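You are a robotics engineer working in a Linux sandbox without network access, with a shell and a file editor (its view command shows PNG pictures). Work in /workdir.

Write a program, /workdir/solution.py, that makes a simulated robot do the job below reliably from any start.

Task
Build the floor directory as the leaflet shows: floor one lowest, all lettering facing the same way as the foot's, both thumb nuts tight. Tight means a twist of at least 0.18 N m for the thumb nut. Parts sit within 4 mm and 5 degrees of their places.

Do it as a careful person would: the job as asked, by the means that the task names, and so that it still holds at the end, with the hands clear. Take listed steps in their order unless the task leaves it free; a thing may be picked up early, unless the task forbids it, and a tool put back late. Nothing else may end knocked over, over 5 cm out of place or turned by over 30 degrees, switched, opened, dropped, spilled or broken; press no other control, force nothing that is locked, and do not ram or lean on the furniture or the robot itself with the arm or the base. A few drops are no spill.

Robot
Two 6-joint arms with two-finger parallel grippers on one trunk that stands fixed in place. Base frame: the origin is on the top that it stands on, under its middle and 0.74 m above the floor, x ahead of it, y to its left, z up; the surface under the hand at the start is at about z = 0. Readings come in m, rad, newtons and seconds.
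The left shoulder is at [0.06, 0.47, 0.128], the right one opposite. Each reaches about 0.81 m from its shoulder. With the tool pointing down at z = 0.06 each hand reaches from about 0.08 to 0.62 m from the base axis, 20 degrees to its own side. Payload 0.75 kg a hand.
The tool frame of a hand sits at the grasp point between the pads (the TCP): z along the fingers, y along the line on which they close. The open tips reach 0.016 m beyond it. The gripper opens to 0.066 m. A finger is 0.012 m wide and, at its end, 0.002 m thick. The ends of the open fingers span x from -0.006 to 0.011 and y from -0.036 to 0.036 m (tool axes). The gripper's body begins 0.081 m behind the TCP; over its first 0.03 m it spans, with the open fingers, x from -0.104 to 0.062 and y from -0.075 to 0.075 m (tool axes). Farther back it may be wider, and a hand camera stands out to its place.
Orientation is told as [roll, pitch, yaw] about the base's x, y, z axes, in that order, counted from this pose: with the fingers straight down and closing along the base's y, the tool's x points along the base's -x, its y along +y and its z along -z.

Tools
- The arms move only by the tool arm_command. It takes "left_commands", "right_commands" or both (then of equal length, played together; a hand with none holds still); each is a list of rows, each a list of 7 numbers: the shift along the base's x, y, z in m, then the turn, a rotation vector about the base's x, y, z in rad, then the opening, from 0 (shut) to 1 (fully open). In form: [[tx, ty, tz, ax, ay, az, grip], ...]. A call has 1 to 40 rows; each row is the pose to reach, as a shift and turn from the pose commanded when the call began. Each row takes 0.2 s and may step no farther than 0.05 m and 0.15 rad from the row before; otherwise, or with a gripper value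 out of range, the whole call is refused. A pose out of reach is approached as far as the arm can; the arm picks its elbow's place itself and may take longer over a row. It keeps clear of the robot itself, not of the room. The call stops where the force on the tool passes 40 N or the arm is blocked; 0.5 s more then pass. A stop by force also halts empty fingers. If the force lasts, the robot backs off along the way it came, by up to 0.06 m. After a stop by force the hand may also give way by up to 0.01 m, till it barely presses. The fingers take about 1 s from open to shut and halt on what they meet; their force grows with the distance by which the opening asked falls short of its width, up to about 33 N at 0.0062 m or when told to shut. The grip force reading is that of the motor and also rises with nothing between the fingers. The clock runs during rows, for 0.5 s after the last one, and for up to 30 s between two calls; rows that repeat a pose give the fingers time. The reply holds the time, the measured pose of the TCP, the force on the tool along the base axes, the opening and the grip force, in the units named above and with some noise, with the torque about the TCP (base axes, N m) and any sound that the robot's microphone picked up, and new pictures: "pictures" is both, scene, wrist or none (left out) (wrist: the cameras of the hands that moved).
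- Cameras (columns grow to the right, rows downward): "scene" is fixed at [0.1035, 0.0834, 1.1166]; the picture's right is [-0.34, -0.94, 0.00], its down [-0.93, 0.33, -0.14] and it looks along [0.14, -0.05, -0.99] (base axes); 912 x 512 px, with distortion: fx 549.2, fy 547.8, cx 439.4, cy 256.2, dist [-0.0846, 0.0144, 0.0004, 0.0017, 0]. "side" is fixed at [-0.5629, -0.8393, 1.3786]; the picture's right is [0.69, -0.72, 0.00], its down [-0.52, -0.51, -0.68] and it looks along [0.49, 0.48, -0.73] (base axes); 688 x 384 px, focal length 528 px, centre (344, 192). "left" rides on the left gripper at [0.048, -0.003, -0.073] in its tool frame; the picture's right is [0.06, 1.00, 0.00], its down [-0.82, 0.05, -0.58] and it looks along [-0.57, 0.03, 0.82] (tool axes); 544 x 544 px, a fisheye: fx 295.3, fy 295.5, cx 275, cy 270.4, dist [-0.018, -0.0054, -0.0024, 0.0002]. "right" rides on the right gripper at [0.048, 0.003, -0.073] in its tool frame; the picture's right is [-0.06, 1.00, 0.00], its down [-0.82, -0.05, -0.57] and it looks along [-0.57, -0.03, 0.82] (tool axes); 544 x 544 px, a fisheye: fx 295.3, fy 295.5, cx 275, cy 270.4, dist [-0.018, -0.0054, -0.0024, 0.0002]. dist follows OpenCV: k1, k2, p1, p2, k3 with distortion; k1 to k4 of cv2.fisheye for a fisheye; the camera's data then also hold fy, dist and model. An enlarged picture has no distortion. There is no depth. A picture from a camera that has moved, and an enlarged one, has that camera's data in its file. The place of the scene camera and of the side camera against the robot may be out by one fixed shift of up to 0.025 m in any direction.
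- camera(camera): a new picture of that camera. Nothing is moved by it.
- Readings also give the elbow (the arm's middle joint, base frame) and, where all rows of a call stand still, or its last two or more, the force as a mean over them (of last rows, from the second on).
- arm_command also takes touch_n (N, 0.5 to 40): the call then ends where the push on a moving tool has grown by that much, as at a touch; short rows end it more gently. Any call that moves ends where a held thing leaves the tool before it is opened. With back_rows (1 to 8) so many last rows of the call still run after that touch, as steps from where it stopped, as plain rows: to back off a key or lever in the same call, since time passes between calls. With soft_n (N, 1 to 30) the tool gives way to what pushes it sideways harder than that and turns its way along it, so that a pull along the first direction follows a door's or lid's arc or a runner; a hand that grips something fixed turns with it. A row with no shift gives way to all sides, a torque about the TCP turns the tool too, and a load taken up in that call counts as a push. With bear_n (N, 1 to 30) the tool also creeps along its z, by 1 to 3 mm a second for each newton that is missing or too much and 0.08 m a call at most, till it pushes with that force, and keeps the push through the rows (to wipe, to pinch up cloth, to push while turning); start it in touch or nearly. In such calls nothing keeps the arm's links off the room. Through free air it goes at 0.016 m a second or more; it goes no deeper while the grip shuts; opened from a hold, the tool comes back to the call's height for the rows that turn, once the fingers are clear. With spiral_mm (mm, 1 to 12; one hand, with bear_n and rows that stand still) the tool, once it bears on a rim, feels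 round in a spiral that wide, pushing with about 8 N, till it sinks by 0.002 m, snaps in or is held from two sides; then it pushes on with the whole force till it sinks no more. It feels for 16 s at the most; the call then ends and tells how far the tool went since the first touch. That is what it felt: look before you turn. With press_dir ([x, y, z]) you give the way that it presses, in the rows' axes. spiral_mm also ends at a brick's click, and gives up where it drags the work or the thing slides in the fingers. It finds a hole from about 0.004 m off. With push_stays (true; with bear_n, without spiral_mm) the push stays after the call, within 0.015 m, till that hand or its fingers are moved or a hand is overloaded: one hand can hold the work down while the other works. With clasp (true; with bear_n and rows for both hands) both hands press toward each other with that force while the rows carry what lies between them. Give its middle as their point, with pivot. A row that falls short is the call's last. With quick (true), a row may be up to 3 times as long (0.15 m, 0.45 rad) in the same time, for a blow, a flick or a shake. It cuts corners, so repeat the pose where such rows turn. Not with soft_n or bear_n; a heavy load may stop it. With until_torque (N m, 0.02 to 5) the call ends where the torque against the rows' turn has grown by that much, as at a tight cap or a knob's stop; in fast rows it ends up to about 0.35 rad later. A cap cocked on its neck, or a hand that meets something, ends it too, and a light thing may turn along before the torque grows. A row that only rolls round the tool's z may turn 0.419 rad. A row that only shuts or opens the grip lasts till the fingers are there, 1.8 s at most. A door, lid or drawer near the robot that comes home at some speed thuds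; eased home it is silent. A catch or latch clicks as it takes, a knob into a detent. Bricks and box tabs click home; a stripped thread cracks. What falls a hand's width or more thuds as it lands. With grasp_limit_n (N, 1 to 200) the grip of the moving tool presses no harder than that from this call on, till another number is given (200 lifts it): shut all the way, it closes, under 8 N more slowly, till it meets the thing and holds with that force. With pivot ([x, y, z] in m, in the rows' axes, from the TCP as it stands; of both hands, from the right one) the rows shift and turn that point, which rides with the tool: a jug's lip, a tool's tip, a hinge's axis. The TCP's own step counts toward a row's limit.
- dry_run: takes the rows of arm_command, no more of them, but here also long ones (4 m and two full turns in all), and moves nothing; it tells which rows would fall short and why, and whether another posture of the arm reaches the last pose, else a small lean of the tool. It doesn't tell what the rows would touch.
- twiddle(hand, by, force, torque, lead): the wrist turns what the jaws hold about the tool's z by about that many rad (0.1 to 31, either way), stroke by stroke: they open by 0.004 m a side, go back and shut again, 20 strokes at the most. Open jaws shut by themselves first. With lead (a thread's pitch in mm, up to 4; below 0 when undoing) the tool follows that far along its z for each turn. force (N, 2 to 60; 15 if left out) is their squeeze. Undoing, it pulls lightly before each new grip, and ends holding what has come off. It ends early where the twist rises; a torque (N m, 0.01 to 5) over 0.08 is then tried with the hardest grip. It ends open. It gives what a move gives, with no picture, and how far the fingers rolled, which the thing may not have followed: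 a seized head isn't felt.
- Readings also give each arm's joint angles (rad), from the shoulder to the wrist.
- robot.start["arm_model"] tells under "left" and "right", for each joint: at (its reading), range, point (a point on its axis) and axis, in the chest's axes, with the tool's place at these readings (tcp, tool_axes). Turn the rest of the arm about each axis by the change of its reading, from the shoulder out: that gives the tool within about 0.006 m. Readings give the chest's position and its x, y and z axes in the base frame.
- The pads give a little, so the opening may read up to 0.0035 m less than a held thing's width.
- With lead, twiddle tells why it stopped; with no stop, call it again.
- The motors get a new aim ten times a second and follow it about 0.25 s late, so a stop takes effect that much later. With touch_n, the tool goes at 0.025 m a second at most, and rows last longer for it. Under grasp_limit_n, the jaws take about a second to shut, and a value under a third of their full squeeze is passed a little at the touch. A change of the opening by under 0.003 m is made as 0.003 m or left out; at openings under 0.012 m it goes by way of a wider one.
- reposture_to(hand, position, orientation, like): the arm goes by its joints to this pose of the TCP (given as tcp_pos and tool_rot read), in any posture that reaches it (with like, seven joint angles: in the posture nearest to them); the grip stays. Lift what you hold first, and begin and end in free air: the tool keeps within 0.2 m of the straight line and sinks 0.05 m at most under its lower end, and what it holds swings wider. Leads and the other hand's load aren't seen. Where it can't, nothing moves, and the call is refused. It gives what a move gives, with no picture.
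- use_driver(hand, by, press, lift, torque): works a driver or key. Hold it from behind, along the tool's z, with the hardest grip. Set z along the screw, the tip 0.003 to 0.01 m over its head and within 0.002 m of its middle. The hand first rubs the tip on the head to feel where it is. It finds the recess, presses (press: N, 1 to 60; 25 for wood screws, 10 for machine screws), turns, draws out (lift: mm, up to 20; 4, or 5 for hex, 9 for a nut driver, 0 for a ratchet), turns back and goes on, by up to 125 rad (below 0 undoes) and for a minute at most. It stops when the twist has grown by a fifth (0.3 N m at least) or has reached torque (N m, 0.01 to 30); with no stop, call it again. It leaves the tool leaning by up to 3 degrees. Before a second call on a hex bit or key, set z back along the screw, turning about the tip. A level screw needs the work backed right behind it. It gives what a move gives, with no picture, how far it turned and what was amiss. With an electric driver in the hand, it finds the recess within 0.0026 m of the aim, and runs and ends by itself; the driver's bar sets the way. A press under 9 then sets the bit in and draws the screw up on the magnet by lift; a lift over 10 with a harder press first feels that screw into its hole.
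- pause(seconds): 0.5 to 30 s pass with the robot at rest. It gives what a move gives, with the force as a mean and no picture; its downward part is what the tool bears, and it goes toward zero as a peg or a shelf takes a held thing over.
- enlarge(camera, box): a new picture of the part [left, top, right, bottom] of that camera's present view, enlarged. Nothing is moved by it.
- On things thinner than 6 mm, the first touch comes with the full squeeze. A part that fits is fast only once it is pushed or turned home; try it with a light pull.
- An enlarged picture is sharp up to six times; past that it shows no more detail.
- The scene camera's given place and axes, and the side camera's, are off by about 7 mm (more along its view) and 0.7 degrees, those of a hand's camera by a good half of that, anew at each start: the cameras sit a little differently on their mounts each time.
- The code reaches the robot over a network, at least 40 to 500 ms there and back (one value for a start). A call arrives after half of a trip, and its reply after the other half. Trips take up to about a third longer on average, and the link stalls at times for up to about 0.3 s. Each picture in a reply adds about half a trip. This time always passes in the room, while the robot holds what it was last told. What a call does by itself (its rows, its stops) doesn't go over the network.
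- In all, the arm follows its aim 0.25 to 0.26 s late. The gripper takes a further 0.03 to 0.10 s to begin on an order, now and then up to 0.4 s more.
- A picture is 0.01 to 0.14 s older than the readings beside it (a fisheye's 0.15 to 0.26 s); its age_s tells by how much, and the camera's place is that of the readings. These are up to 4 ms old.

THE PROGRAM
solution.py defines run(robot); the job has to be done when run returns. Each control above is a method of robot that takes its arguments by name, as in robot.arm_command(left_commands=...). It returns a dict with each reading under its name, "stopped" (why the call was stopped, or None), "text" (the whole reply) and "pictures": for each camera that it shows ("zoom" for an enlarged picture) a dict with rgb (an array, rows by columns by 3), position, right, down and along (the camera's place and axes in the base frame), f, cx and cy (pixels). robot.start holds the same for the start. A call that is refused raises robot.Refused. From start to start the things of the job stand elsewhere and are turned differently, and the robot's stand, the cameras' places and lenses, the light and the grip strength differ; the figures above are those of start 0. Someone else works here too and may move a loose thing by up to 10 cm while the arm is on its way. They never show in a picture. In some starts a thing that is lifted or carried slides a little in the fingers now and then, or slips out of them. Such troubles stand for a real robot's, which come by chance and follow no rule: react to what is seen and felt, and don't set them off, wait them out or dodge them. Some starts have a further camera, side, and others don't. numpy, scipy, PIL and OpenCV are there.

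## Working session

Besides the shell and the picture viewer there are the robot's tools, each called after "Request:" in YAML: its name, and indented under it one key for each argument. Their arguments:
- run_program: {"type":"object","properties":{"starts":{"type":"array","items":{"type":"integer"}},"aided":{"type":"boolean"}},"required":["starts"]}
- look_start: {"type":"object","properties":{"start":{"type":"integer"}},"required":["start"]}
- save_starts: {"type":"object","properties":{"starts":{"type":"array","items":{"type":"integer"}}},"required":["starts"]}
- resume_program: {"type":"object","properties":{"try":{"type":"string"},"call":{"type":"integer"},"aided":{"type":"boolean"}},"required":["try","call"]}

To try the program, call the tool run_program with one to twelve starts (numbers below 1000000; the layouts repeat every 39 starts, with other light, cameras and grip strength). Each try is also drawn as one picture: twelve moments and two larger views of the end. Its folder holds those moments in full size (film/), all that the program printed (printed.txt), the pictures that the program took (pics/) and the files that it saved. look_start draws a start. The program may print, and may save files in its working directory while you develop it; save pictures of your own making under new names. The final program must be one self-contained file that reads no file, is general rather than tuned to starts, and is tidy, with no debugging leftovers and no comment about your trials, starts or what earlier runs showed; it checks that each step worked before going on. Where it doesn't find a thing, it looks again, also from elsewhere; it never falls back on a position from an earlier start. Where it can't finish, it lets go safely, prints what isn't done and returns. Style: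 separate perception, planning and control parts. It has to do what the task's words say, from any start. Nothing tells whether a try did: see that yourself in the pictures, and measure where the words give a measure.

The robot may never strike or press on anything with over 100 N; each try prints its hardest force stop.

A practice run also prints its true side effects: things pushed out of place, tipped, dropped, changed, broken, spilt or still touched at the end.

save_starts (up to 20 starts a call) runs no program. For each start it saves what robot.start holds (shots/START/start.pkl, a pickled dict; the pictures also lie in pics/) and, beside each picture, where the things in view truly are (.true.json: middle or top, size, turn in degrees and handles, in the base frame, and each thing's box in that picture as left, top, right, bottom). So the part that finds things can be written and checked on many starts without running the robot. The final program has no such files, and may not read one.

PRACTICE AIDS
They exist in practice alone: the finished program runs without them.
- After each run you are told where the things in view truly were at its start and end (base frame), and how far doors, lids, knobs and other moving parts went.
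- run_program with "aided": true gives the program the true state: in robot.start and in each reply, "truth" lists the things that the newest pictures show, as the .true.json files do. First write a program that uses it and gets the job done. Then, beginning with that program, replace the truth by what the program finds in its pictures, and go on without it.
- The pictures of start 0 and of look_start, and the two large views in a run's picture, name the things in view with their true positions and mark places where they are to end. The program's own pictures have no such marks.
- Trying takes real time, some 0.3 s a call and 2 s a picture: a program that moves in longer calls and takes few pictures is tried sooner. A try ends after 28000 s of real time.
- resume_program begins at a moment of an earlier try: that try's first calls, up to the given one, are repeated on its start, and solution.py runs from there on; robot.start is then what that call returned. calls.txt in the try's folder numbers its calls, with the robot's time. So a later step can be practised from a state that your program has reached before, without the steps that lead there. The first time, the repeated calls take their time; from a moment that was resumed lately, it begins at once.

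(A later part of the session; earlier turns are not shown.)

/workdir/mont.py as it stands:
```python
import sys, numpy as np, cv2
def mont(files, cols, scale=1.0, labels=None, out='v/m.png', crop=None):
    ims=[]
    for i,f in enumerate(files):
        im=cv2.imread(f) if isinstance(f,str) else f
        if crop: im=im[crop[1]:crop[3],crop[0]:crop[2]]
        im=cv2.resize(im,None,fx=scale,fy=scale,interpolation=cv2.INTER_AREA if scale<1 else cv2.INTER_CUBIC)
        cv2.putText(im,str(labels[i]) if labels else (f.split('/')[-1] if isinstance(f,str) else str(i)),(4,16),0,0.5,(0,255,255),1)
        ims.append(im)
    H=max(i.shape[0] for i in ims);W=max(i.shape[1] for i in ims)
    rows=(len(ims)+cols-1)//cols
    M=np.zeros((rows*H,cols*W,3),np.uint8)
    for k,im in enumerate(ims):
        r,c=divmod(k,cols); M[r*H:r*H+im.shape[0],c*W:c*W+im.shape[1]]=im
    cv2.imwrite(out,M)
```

View /workdir/v/sc0.png

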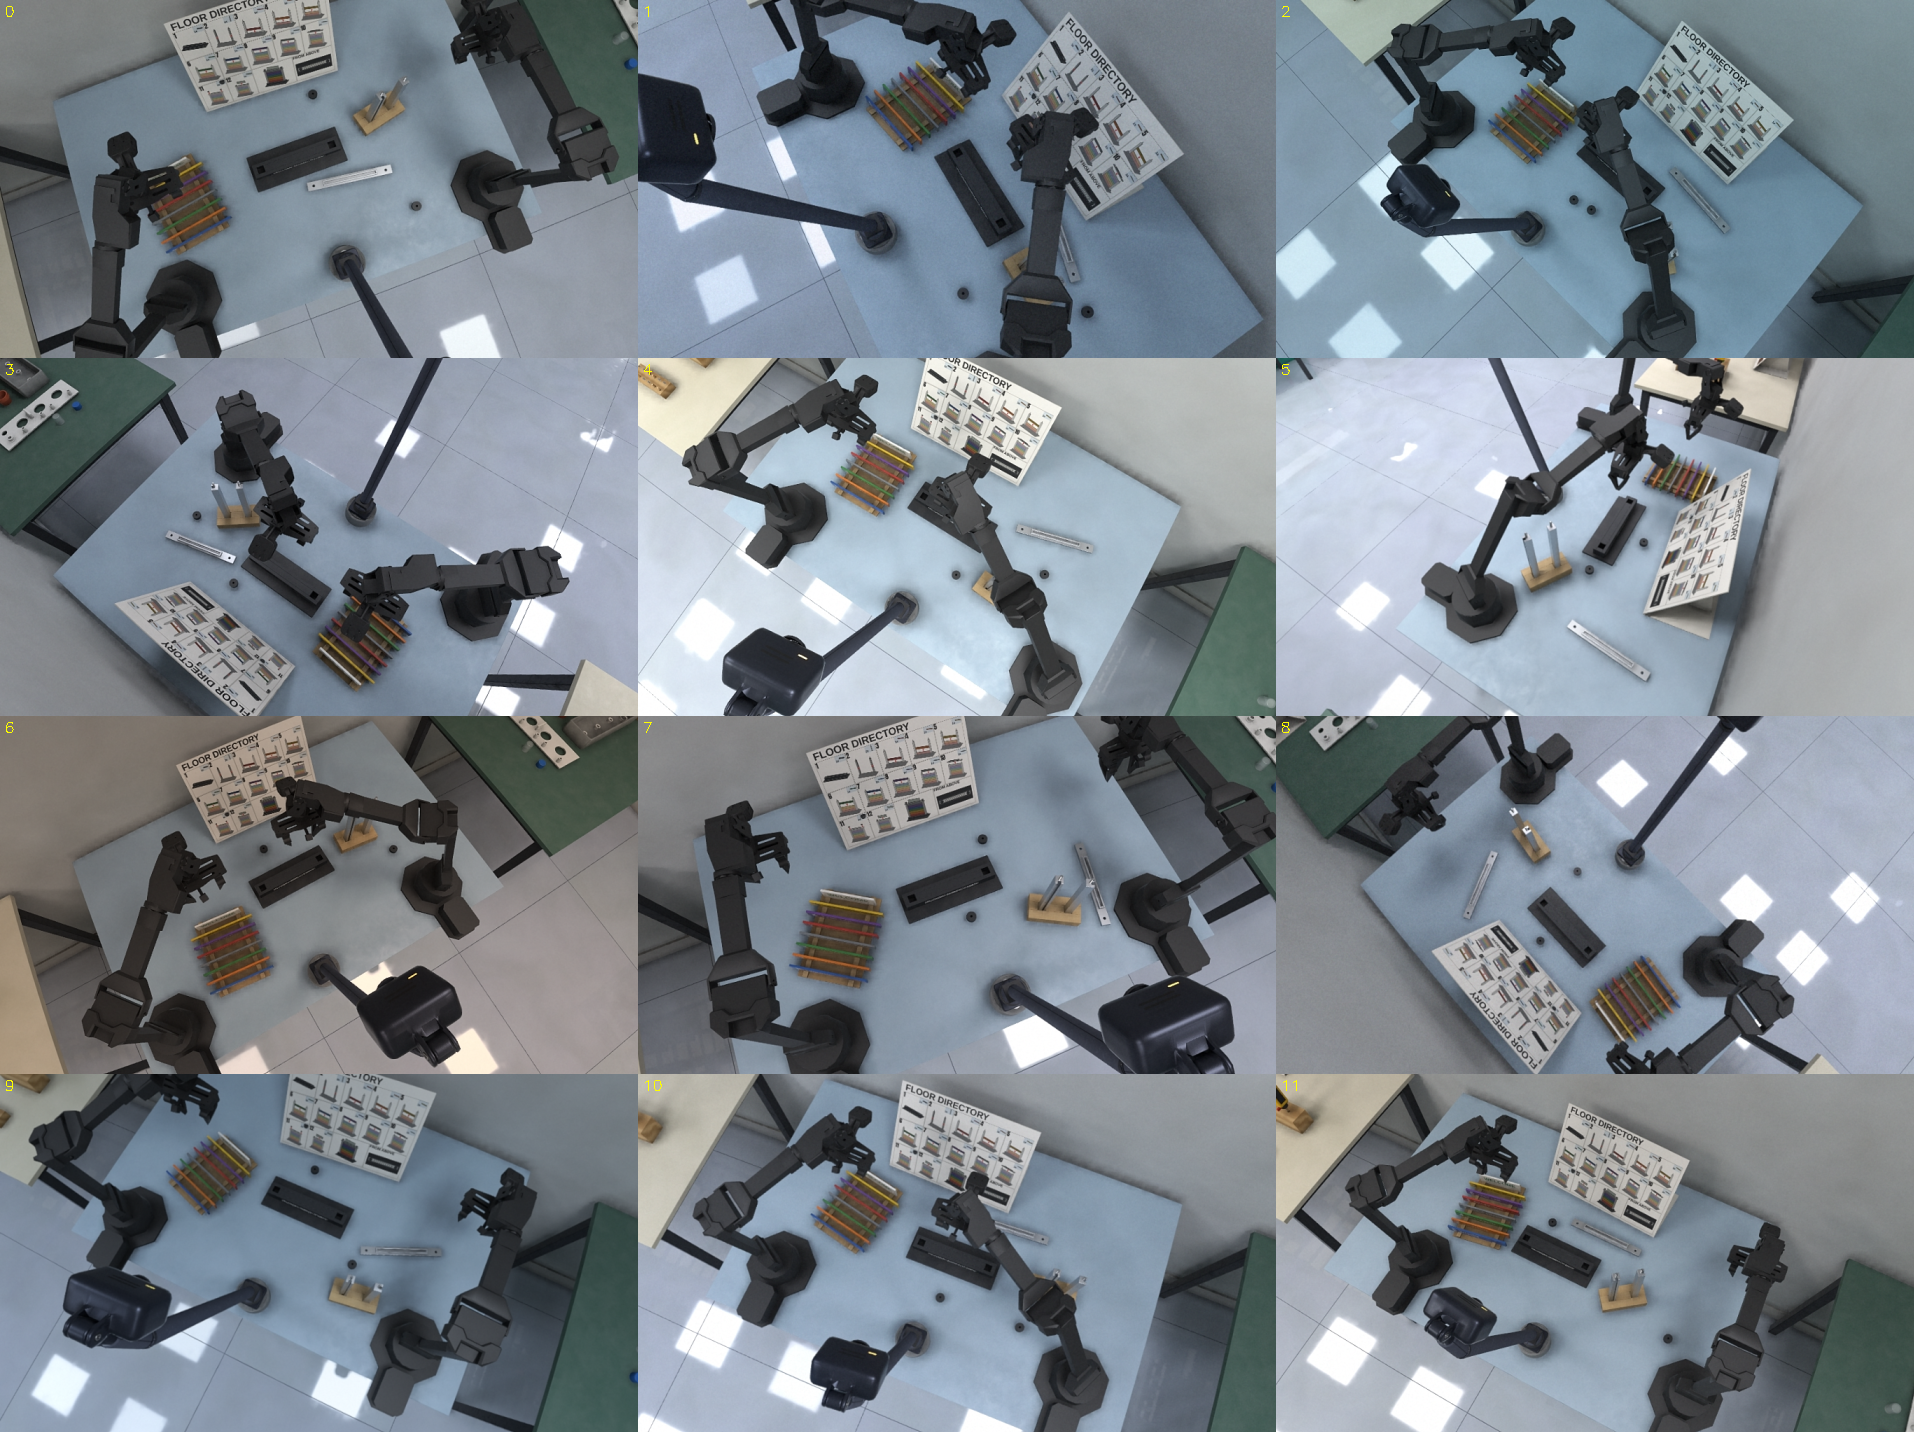

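View /workdir/v/sc12.png

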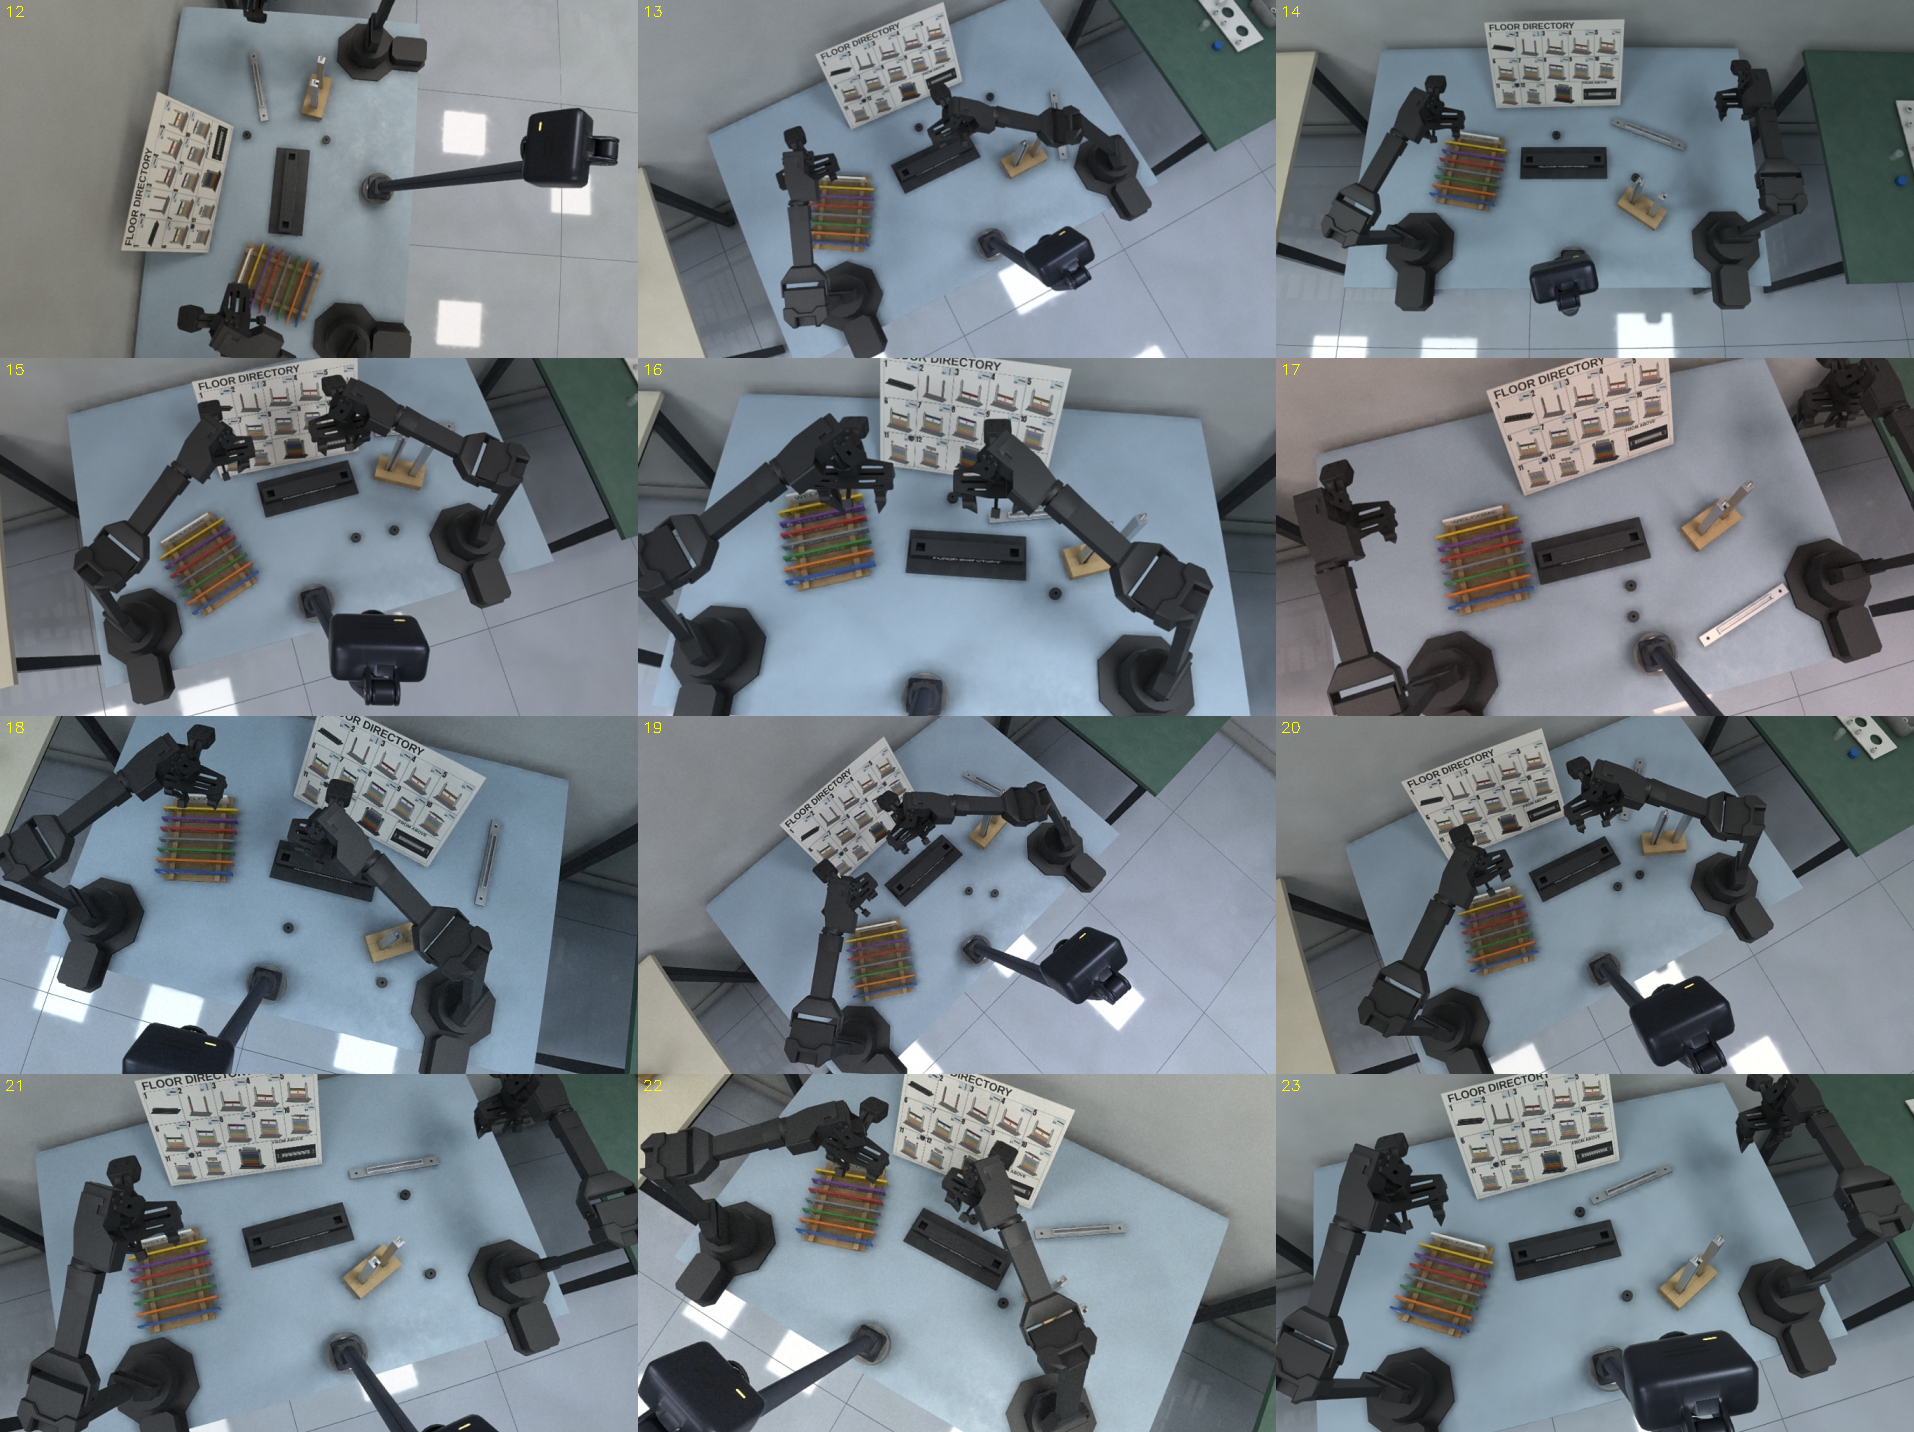

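View /workdir/v/sc24.png

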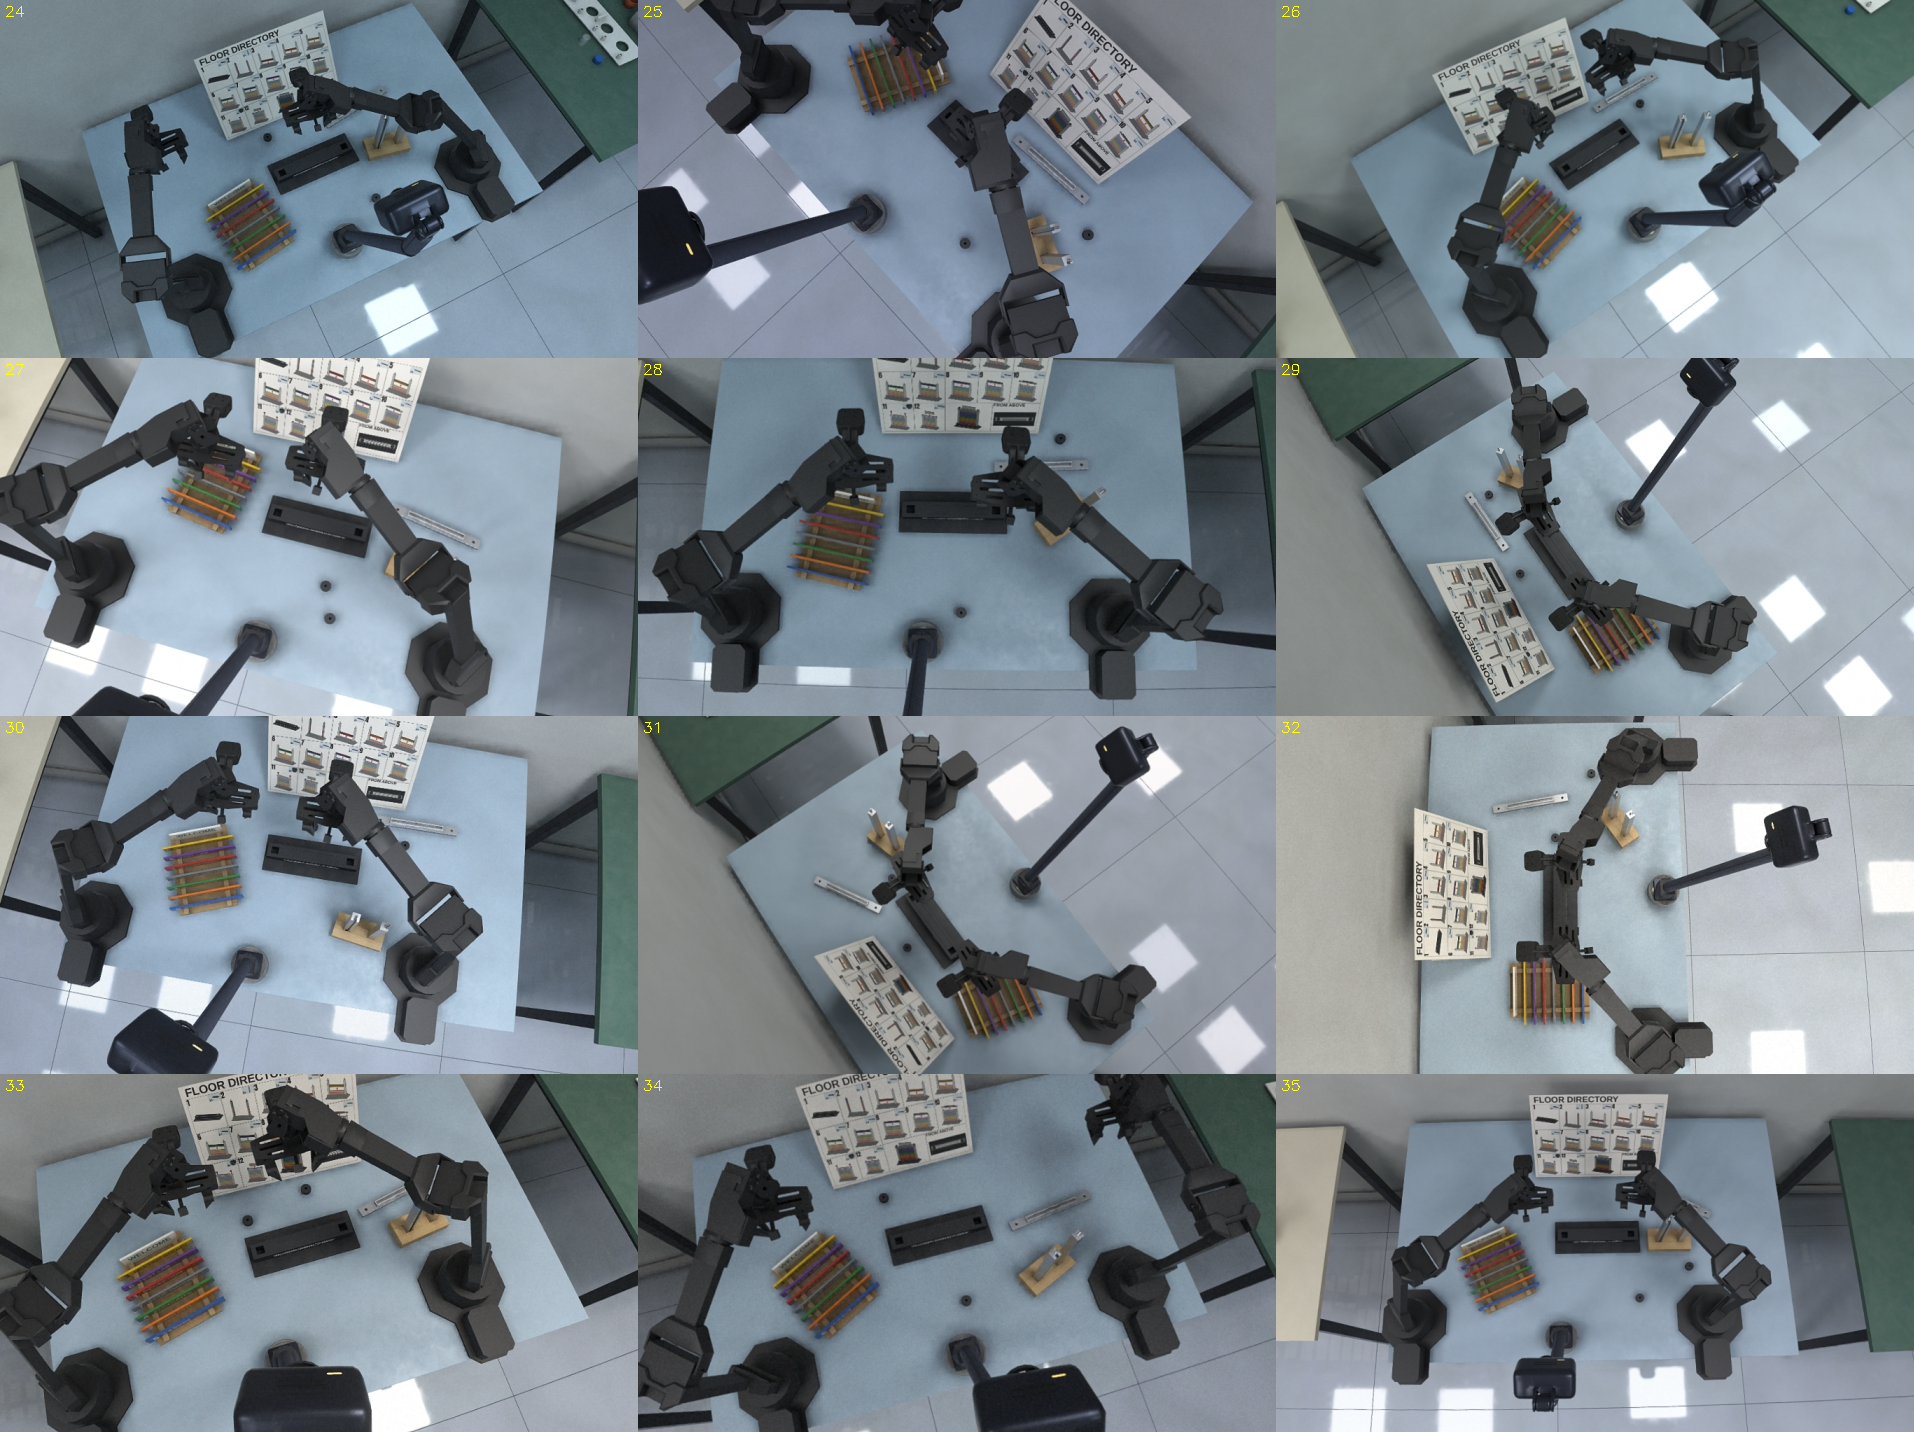

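```bash
cd /workdir; cat > solution.py <<'E'
import numpy as np, cv2, time, os
def run(robot):
    print(os.getcwd(), [a for a in dir(robot) if not a.startswith('_')])
    print(robot.start.get('truth'))
    def z(n,cam,box):
        t=time.time()
        r=robot.enlarge(camera=cam,box=box)
        p=r['pictures']['zoom']
        print(n,{k:(v if k!='rgb' else v.shape) for k,v in p.items()}, r['text'], list(r.keys()))
        cv2.imwrite(f'z_{n}.png',p['rgb'][...,::-1])
    z('leaf','scene',[235,0,505,200])
    z('leaf1','scene',[240,30,390,130])
    z('leaf2','scene',[340,10,490,110])
    z('leaf3','scene',[260,90,410,190])
    z('leaf4','scene',[350,70,500,170])
    z('foot','scene',[360,190,530,310])
    z('posts','scene',[540,170,700,310])
    z('rack','scene',[200,230,380,410])
E
```

```text
(no output)
```

Request:
run_program:
  starts: [7]
  aided: true

```text
start 7: the program ran to its end; ended at 1 s after 8 calls; force stops 0; side effects: none; picture: runs/003_start7/film.png
truly, at the start (base frame, m): grooved post middle [0.179, -0.178, 0.123], turned 151.0 degrees; grooved post middle [0.145, -0.239, 0.123], turned -119.0 degrees; top rail middle [0.195, -0.349, 0.01], turned 169.0 degrees; floor slat middle [0.324, 0.346, 0.019], turned -122.0 degrees; floor slat middle [0.248, 0.394, 0.019], turned -122.0 degrees; floor slat middle [0.374, 0.314, 0.019], turned -122.0 degrees; floor slat middle [0.273, 0.378, 0.019], turned -122.0 degrees; floor slat middle [0.222, 0.411, 0.019], turned -122.0 degrees; floor slat middle [0.349, 0.33, 0.019], turned -122.0 degrees; floor slat middle [0.298, 0.362, 0.019], turned -122.0 degrees; welcome plate middle [0.4, 0.298, 0.029], turned -122.0 degrees; thumb nut middle [0.229, 0.007, 0.009],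 turned 24.0 degrees; thumb nut middle [0.434, -0.117, 0.009], turned -60.0 degrees; slat holder middle [0.311, 0.354, 0.007], turned -122.0 degrees; post holder middle [0.162, -0.208, 0.015], turned -119.0 degrees
truly, at the end (base frame, m): grooved post middle [0.179, -0.178, 0.123], turned 151.0 degrees; grooved post middle [0.145, -0.239, 0.123], turned -119.0 degrees; top rail middle [0.195, -0.349, 0.01], turned 169.0 degrees; floor slat middle [0.324, 0.346, 0.019], turned -122.0 degrees; floor slat middle [0.248, 0.394, 0.019], turned -122.0 degrees; floor slat middle [0.374, 0.314, 0.019], turned -122.0 degrees; floor slat middle [0.273, 0.378, 0.019], turned -122.0 degrees; floor slat middle [0.222, 0.411, 0.019], turned -122.0 degrees; floor slat middle [0.349, 0.33, 0.019], turned -122.0 degrees; floor slat middle [0.298, 0.362, 0.019], turned -122.0 degrees; welcome plate middle [0.4, 0.298, 0.029], turned -122.0 degrees; thumb nut middle [0.229, 0.007, 0.009], turned 24.0 degrees; thumb nut middle [0.434, -0.117, 0.009], turned -60.0 degrees; slat holder middle [0.311, 0.354, 0.007], turned -122.0 degrees; post holder middle [0.162, -0.208, 0.015], turned -119.0 degrees
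'stopped', 'text', '4.88 times; it has an f, cx and cy of its own', 'truth', 'pictures']
leaf2 {'position': array([-0.0768,  0.1854,  1.0648]), 'right': array([-0.3804, -0.9248,  0.    ]), 'down': array([-0.8665,  0.3564, -0.3495]), 'along': array([ 0.3232, -0.133 , -0.9369]), 'f': 2896.3, 'cx': 579.9, 'cy': 1241.9, 'age_s': 0.098, 'rgb': (514, 912, 3)} 4.94 times; it has an f, cx and cy of its own ['stopped', 'text', '4.94 times; it has an f, cx and cy of its own', 'truth', 'pictures']
leaf3 {'position': array([-0.0768,  0.1854,  1.0648]), 'right': array([-0.3804, -0.9248,  0.    ]), 'down': array([-0.8665,  0.3564, -0.3495]), 'along': array([ 0.3232, -0.133 , -0.9369]), 'f': 2929.2, 'cx': 985.2, 'cy': 845.7, 'age_s': 0.081, 'rgb': (514, 912, 3)} 4.99 times; it has an f, cx and cy of its own ['stopped', 'text', '4.99 times; it has an f, cx and cy of its own', 'truth', 'pictures']
leaf4 {'position': array([-0.0768,  0.1854,  1.0648]), 'right': array([-0.3804, -0.9248,  0.    ]), 'down': array([-0.8665,  0.3564, -0.3495]), 'along': array([ 0.3232, -0.133 , -0.9369]), 'f': 2947.1, 'cx': 529.8, 'cy': 948.7, 'age_s': 0.088, 'rgb': (514, 912, 3)} 5.02 times; it has an f, cx and cy of its own ['stopped', 'text', '5.02 times; it has an f, cx and cy of its own', 'truth', 'pictures']
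foot {'position': array([-0.0768,  0.1854,  1.0648]), 'right': array([-0.3804, -0.9248,  0.    ]), 'down': array([-0.8665,  0.3564, -0.3495]), 'along': array([ 0.3232, -0.133 , -0.9369]), 'f': 2498.0, 'cx': 432.2, 'cy': 283.4, 'age_s': 0.104, 'rgb': (514, 912, 3)} 4.26 times; it has an f, cx and cy of its own ['stopped', 'text', '4.26 times; it has an f, cx and cy of its own', 'truth', 'pictures']
posts {'position': array([-0.0768,  0.1854,  1.0648]), 'right': array([-0.3804, -0.9248,  0.    ]), 'down': array([-0.8665,  0.3564, -0.3495]), 'along': array([ 0.3232, -0.133 , -0.9369]), 'f': 2111.7, 'cx': -202.2, 'cy': 316.7, 'age_s': 0.077, 'rgb': (514, 912, 3)} 3.60 times; it has an f, cx and cy of its own ['stopped', 'text', '3.60 times; it has an f, cx and cy of its own', 'truth', 'pictures']
rack {'position': array([-0.0768,  0.1854,  1.0648]), 'right': array([-0.3804, -0.9248,  0.    ]), 'down': array([-0.8665,  0.3564, -0.3495]), 'along': array([ 0.3232, -0.133 , -0.9369]), 'f': 1636.5, 'cx': 880.4, 'cy': 74.5, 'age_s': 0.107, 'rgb': (514, 912, 3)} 2.79 times; it has an f, cx and cy of its own ['stopped', 'text', '2.79 times; it has an f, cx and cy of its own', 'truth', 'pictures']
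```

```bash
cd /workdir; ls -R runs/003_start7; head -c 1500 runs/003_start7/printed.txt; cat runs/003_start7/calls.txt; python3 -c "
from mont import *
import glob
d='runs/003_start7/'
f=lambda n: glob.glob(d+f'**/z_{n}.png',recursive=True)[0]
mont([f(n) for n in ['leaf1','leaf2','leaf3','leaf4']],2,1,out='v/a.png')
mont([f(n) for n in ['leaf','foot','posts','rack']],2,1,out='v/b.png')
"
```

```text
runs/003_start7:
calls.txt
film
film.png
pics
printed.txt
solution.py
z_foot.png
z_leaf.png
z_leaf1.png
z_leaf2.png
z_leaf3.png
z_leaf4.png
z_posts.png
z_rack.png

runs/003_start7/film:
00_0s.png
01_0s.png
02_0s.png
03_0s.png
04_0s.png
05_0s.png
06_1s.png
07_1s.png
08_1s.png
09_1s.png
10_1s.png
11_1s.png

runs/003_start7/pics:
000_left.json
000_left.png
000_right.json
000_right.png
000_scene.json
000_scene.png
000_side.json
000_side.png
001_zoom.json
001_zoom.png
002_zoom.json
002_zoom.png
003_zoom.json
003_zoom.png
004_zoom.json
004_zoom.png
005_zoom.json
005_zoom.png
006_zoom.json
006_zoom.png
007_zoom.json
007_zoom.png
008_zoom.json
008_zoom.png
/workdir/runs/003_start7 ['Refused', 'start']
[{'name': 'grooved post', 'centre': [0.179, -0.178, 0.123], 'size': [0.02, 0.02, 0.233], 'yaw': 151.0, 'tilt': 0, 'foot_top_z': [0.006, 0.24]}, {'name': 'grooved post', 'centre': [0.145, -0.239, 0.123], 'size': [0.02, 0.02, 0.233], 'yaw': -119.0, 'tilt': 0, 'foot_top_z': [0.006, 0.24]}, {'name': 'top rail', 'centre': [0.195, -0.349, 0.01], 'size': [0.252, 0.026, 0.02], 'yaw': 169.0, 'tilt': 0, 'foot_top_z': [0.0, 0.02]}, {'name': 'floor slat', 'centre': [0.324, 0.346, 0.019], 'size': [0.208, 0.006, 0.026], 'yaw': -122.0, 'tilt': 0, 'foot_top_z': [0.006, 0.032]}, {'name': 'floor slat', 'centre': [0.248, 0.394, 0.019], 'size': [0.208, 0.006, 0.026], 'yaw': -122.0, 'tilt': 0, 'foot_top_z':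 [0.006, 0.032]}, {'name': 'floor slat', 'centre': [0.374, 0.314, 0.019], 'size': [0.208, 0.006, 0.026], 'yaw': -122.0, 'tilt': 0, 'foot_top_z': [0.006, 0.032]}, {'name': 'floor slat', 'centre': [0.273, 0.378, 0.019], 'size': [0.208, 0.006, 0.026], 'yaw': -122.0, 'tilt': 0, 'foot_top_z': [0.006, 0.032]}, {'name': 'floor slat', 'centre': [0.222, 0.411, 0.019], 'size': [0.208, 0.006, 0.026], 'yaw': -122.0, 'tilt': 0, 'foot_top_z': [0.006, 0.032]}, {'name': 'floor slat', 'centre': [0.349, 0.33, 0.019], 'size': [0.208, 0.006, 0.026], 'yaw': -122.0, 'tilt': 0, 'foot_top_z': [0.006, 0.032]}, {'name': 'floor slat', 'centre': [0.298, 0.362, 0.019], 'size': [0.208, 0.006, 0.026], 'yaw': -122.0, 'tilt': 0, 'foot_top_z': [0.006, 0.032]}, {'name': 'welcome plat1 0.1 s enlarge
2 0.3 s enlarge
3 0.4 s enlarge
4 0.6 s enlarge
5 0.7 s enlarge
6 0.8 s enlarge
7 1.0 s enlarge
8 1.1 s enlarge
```

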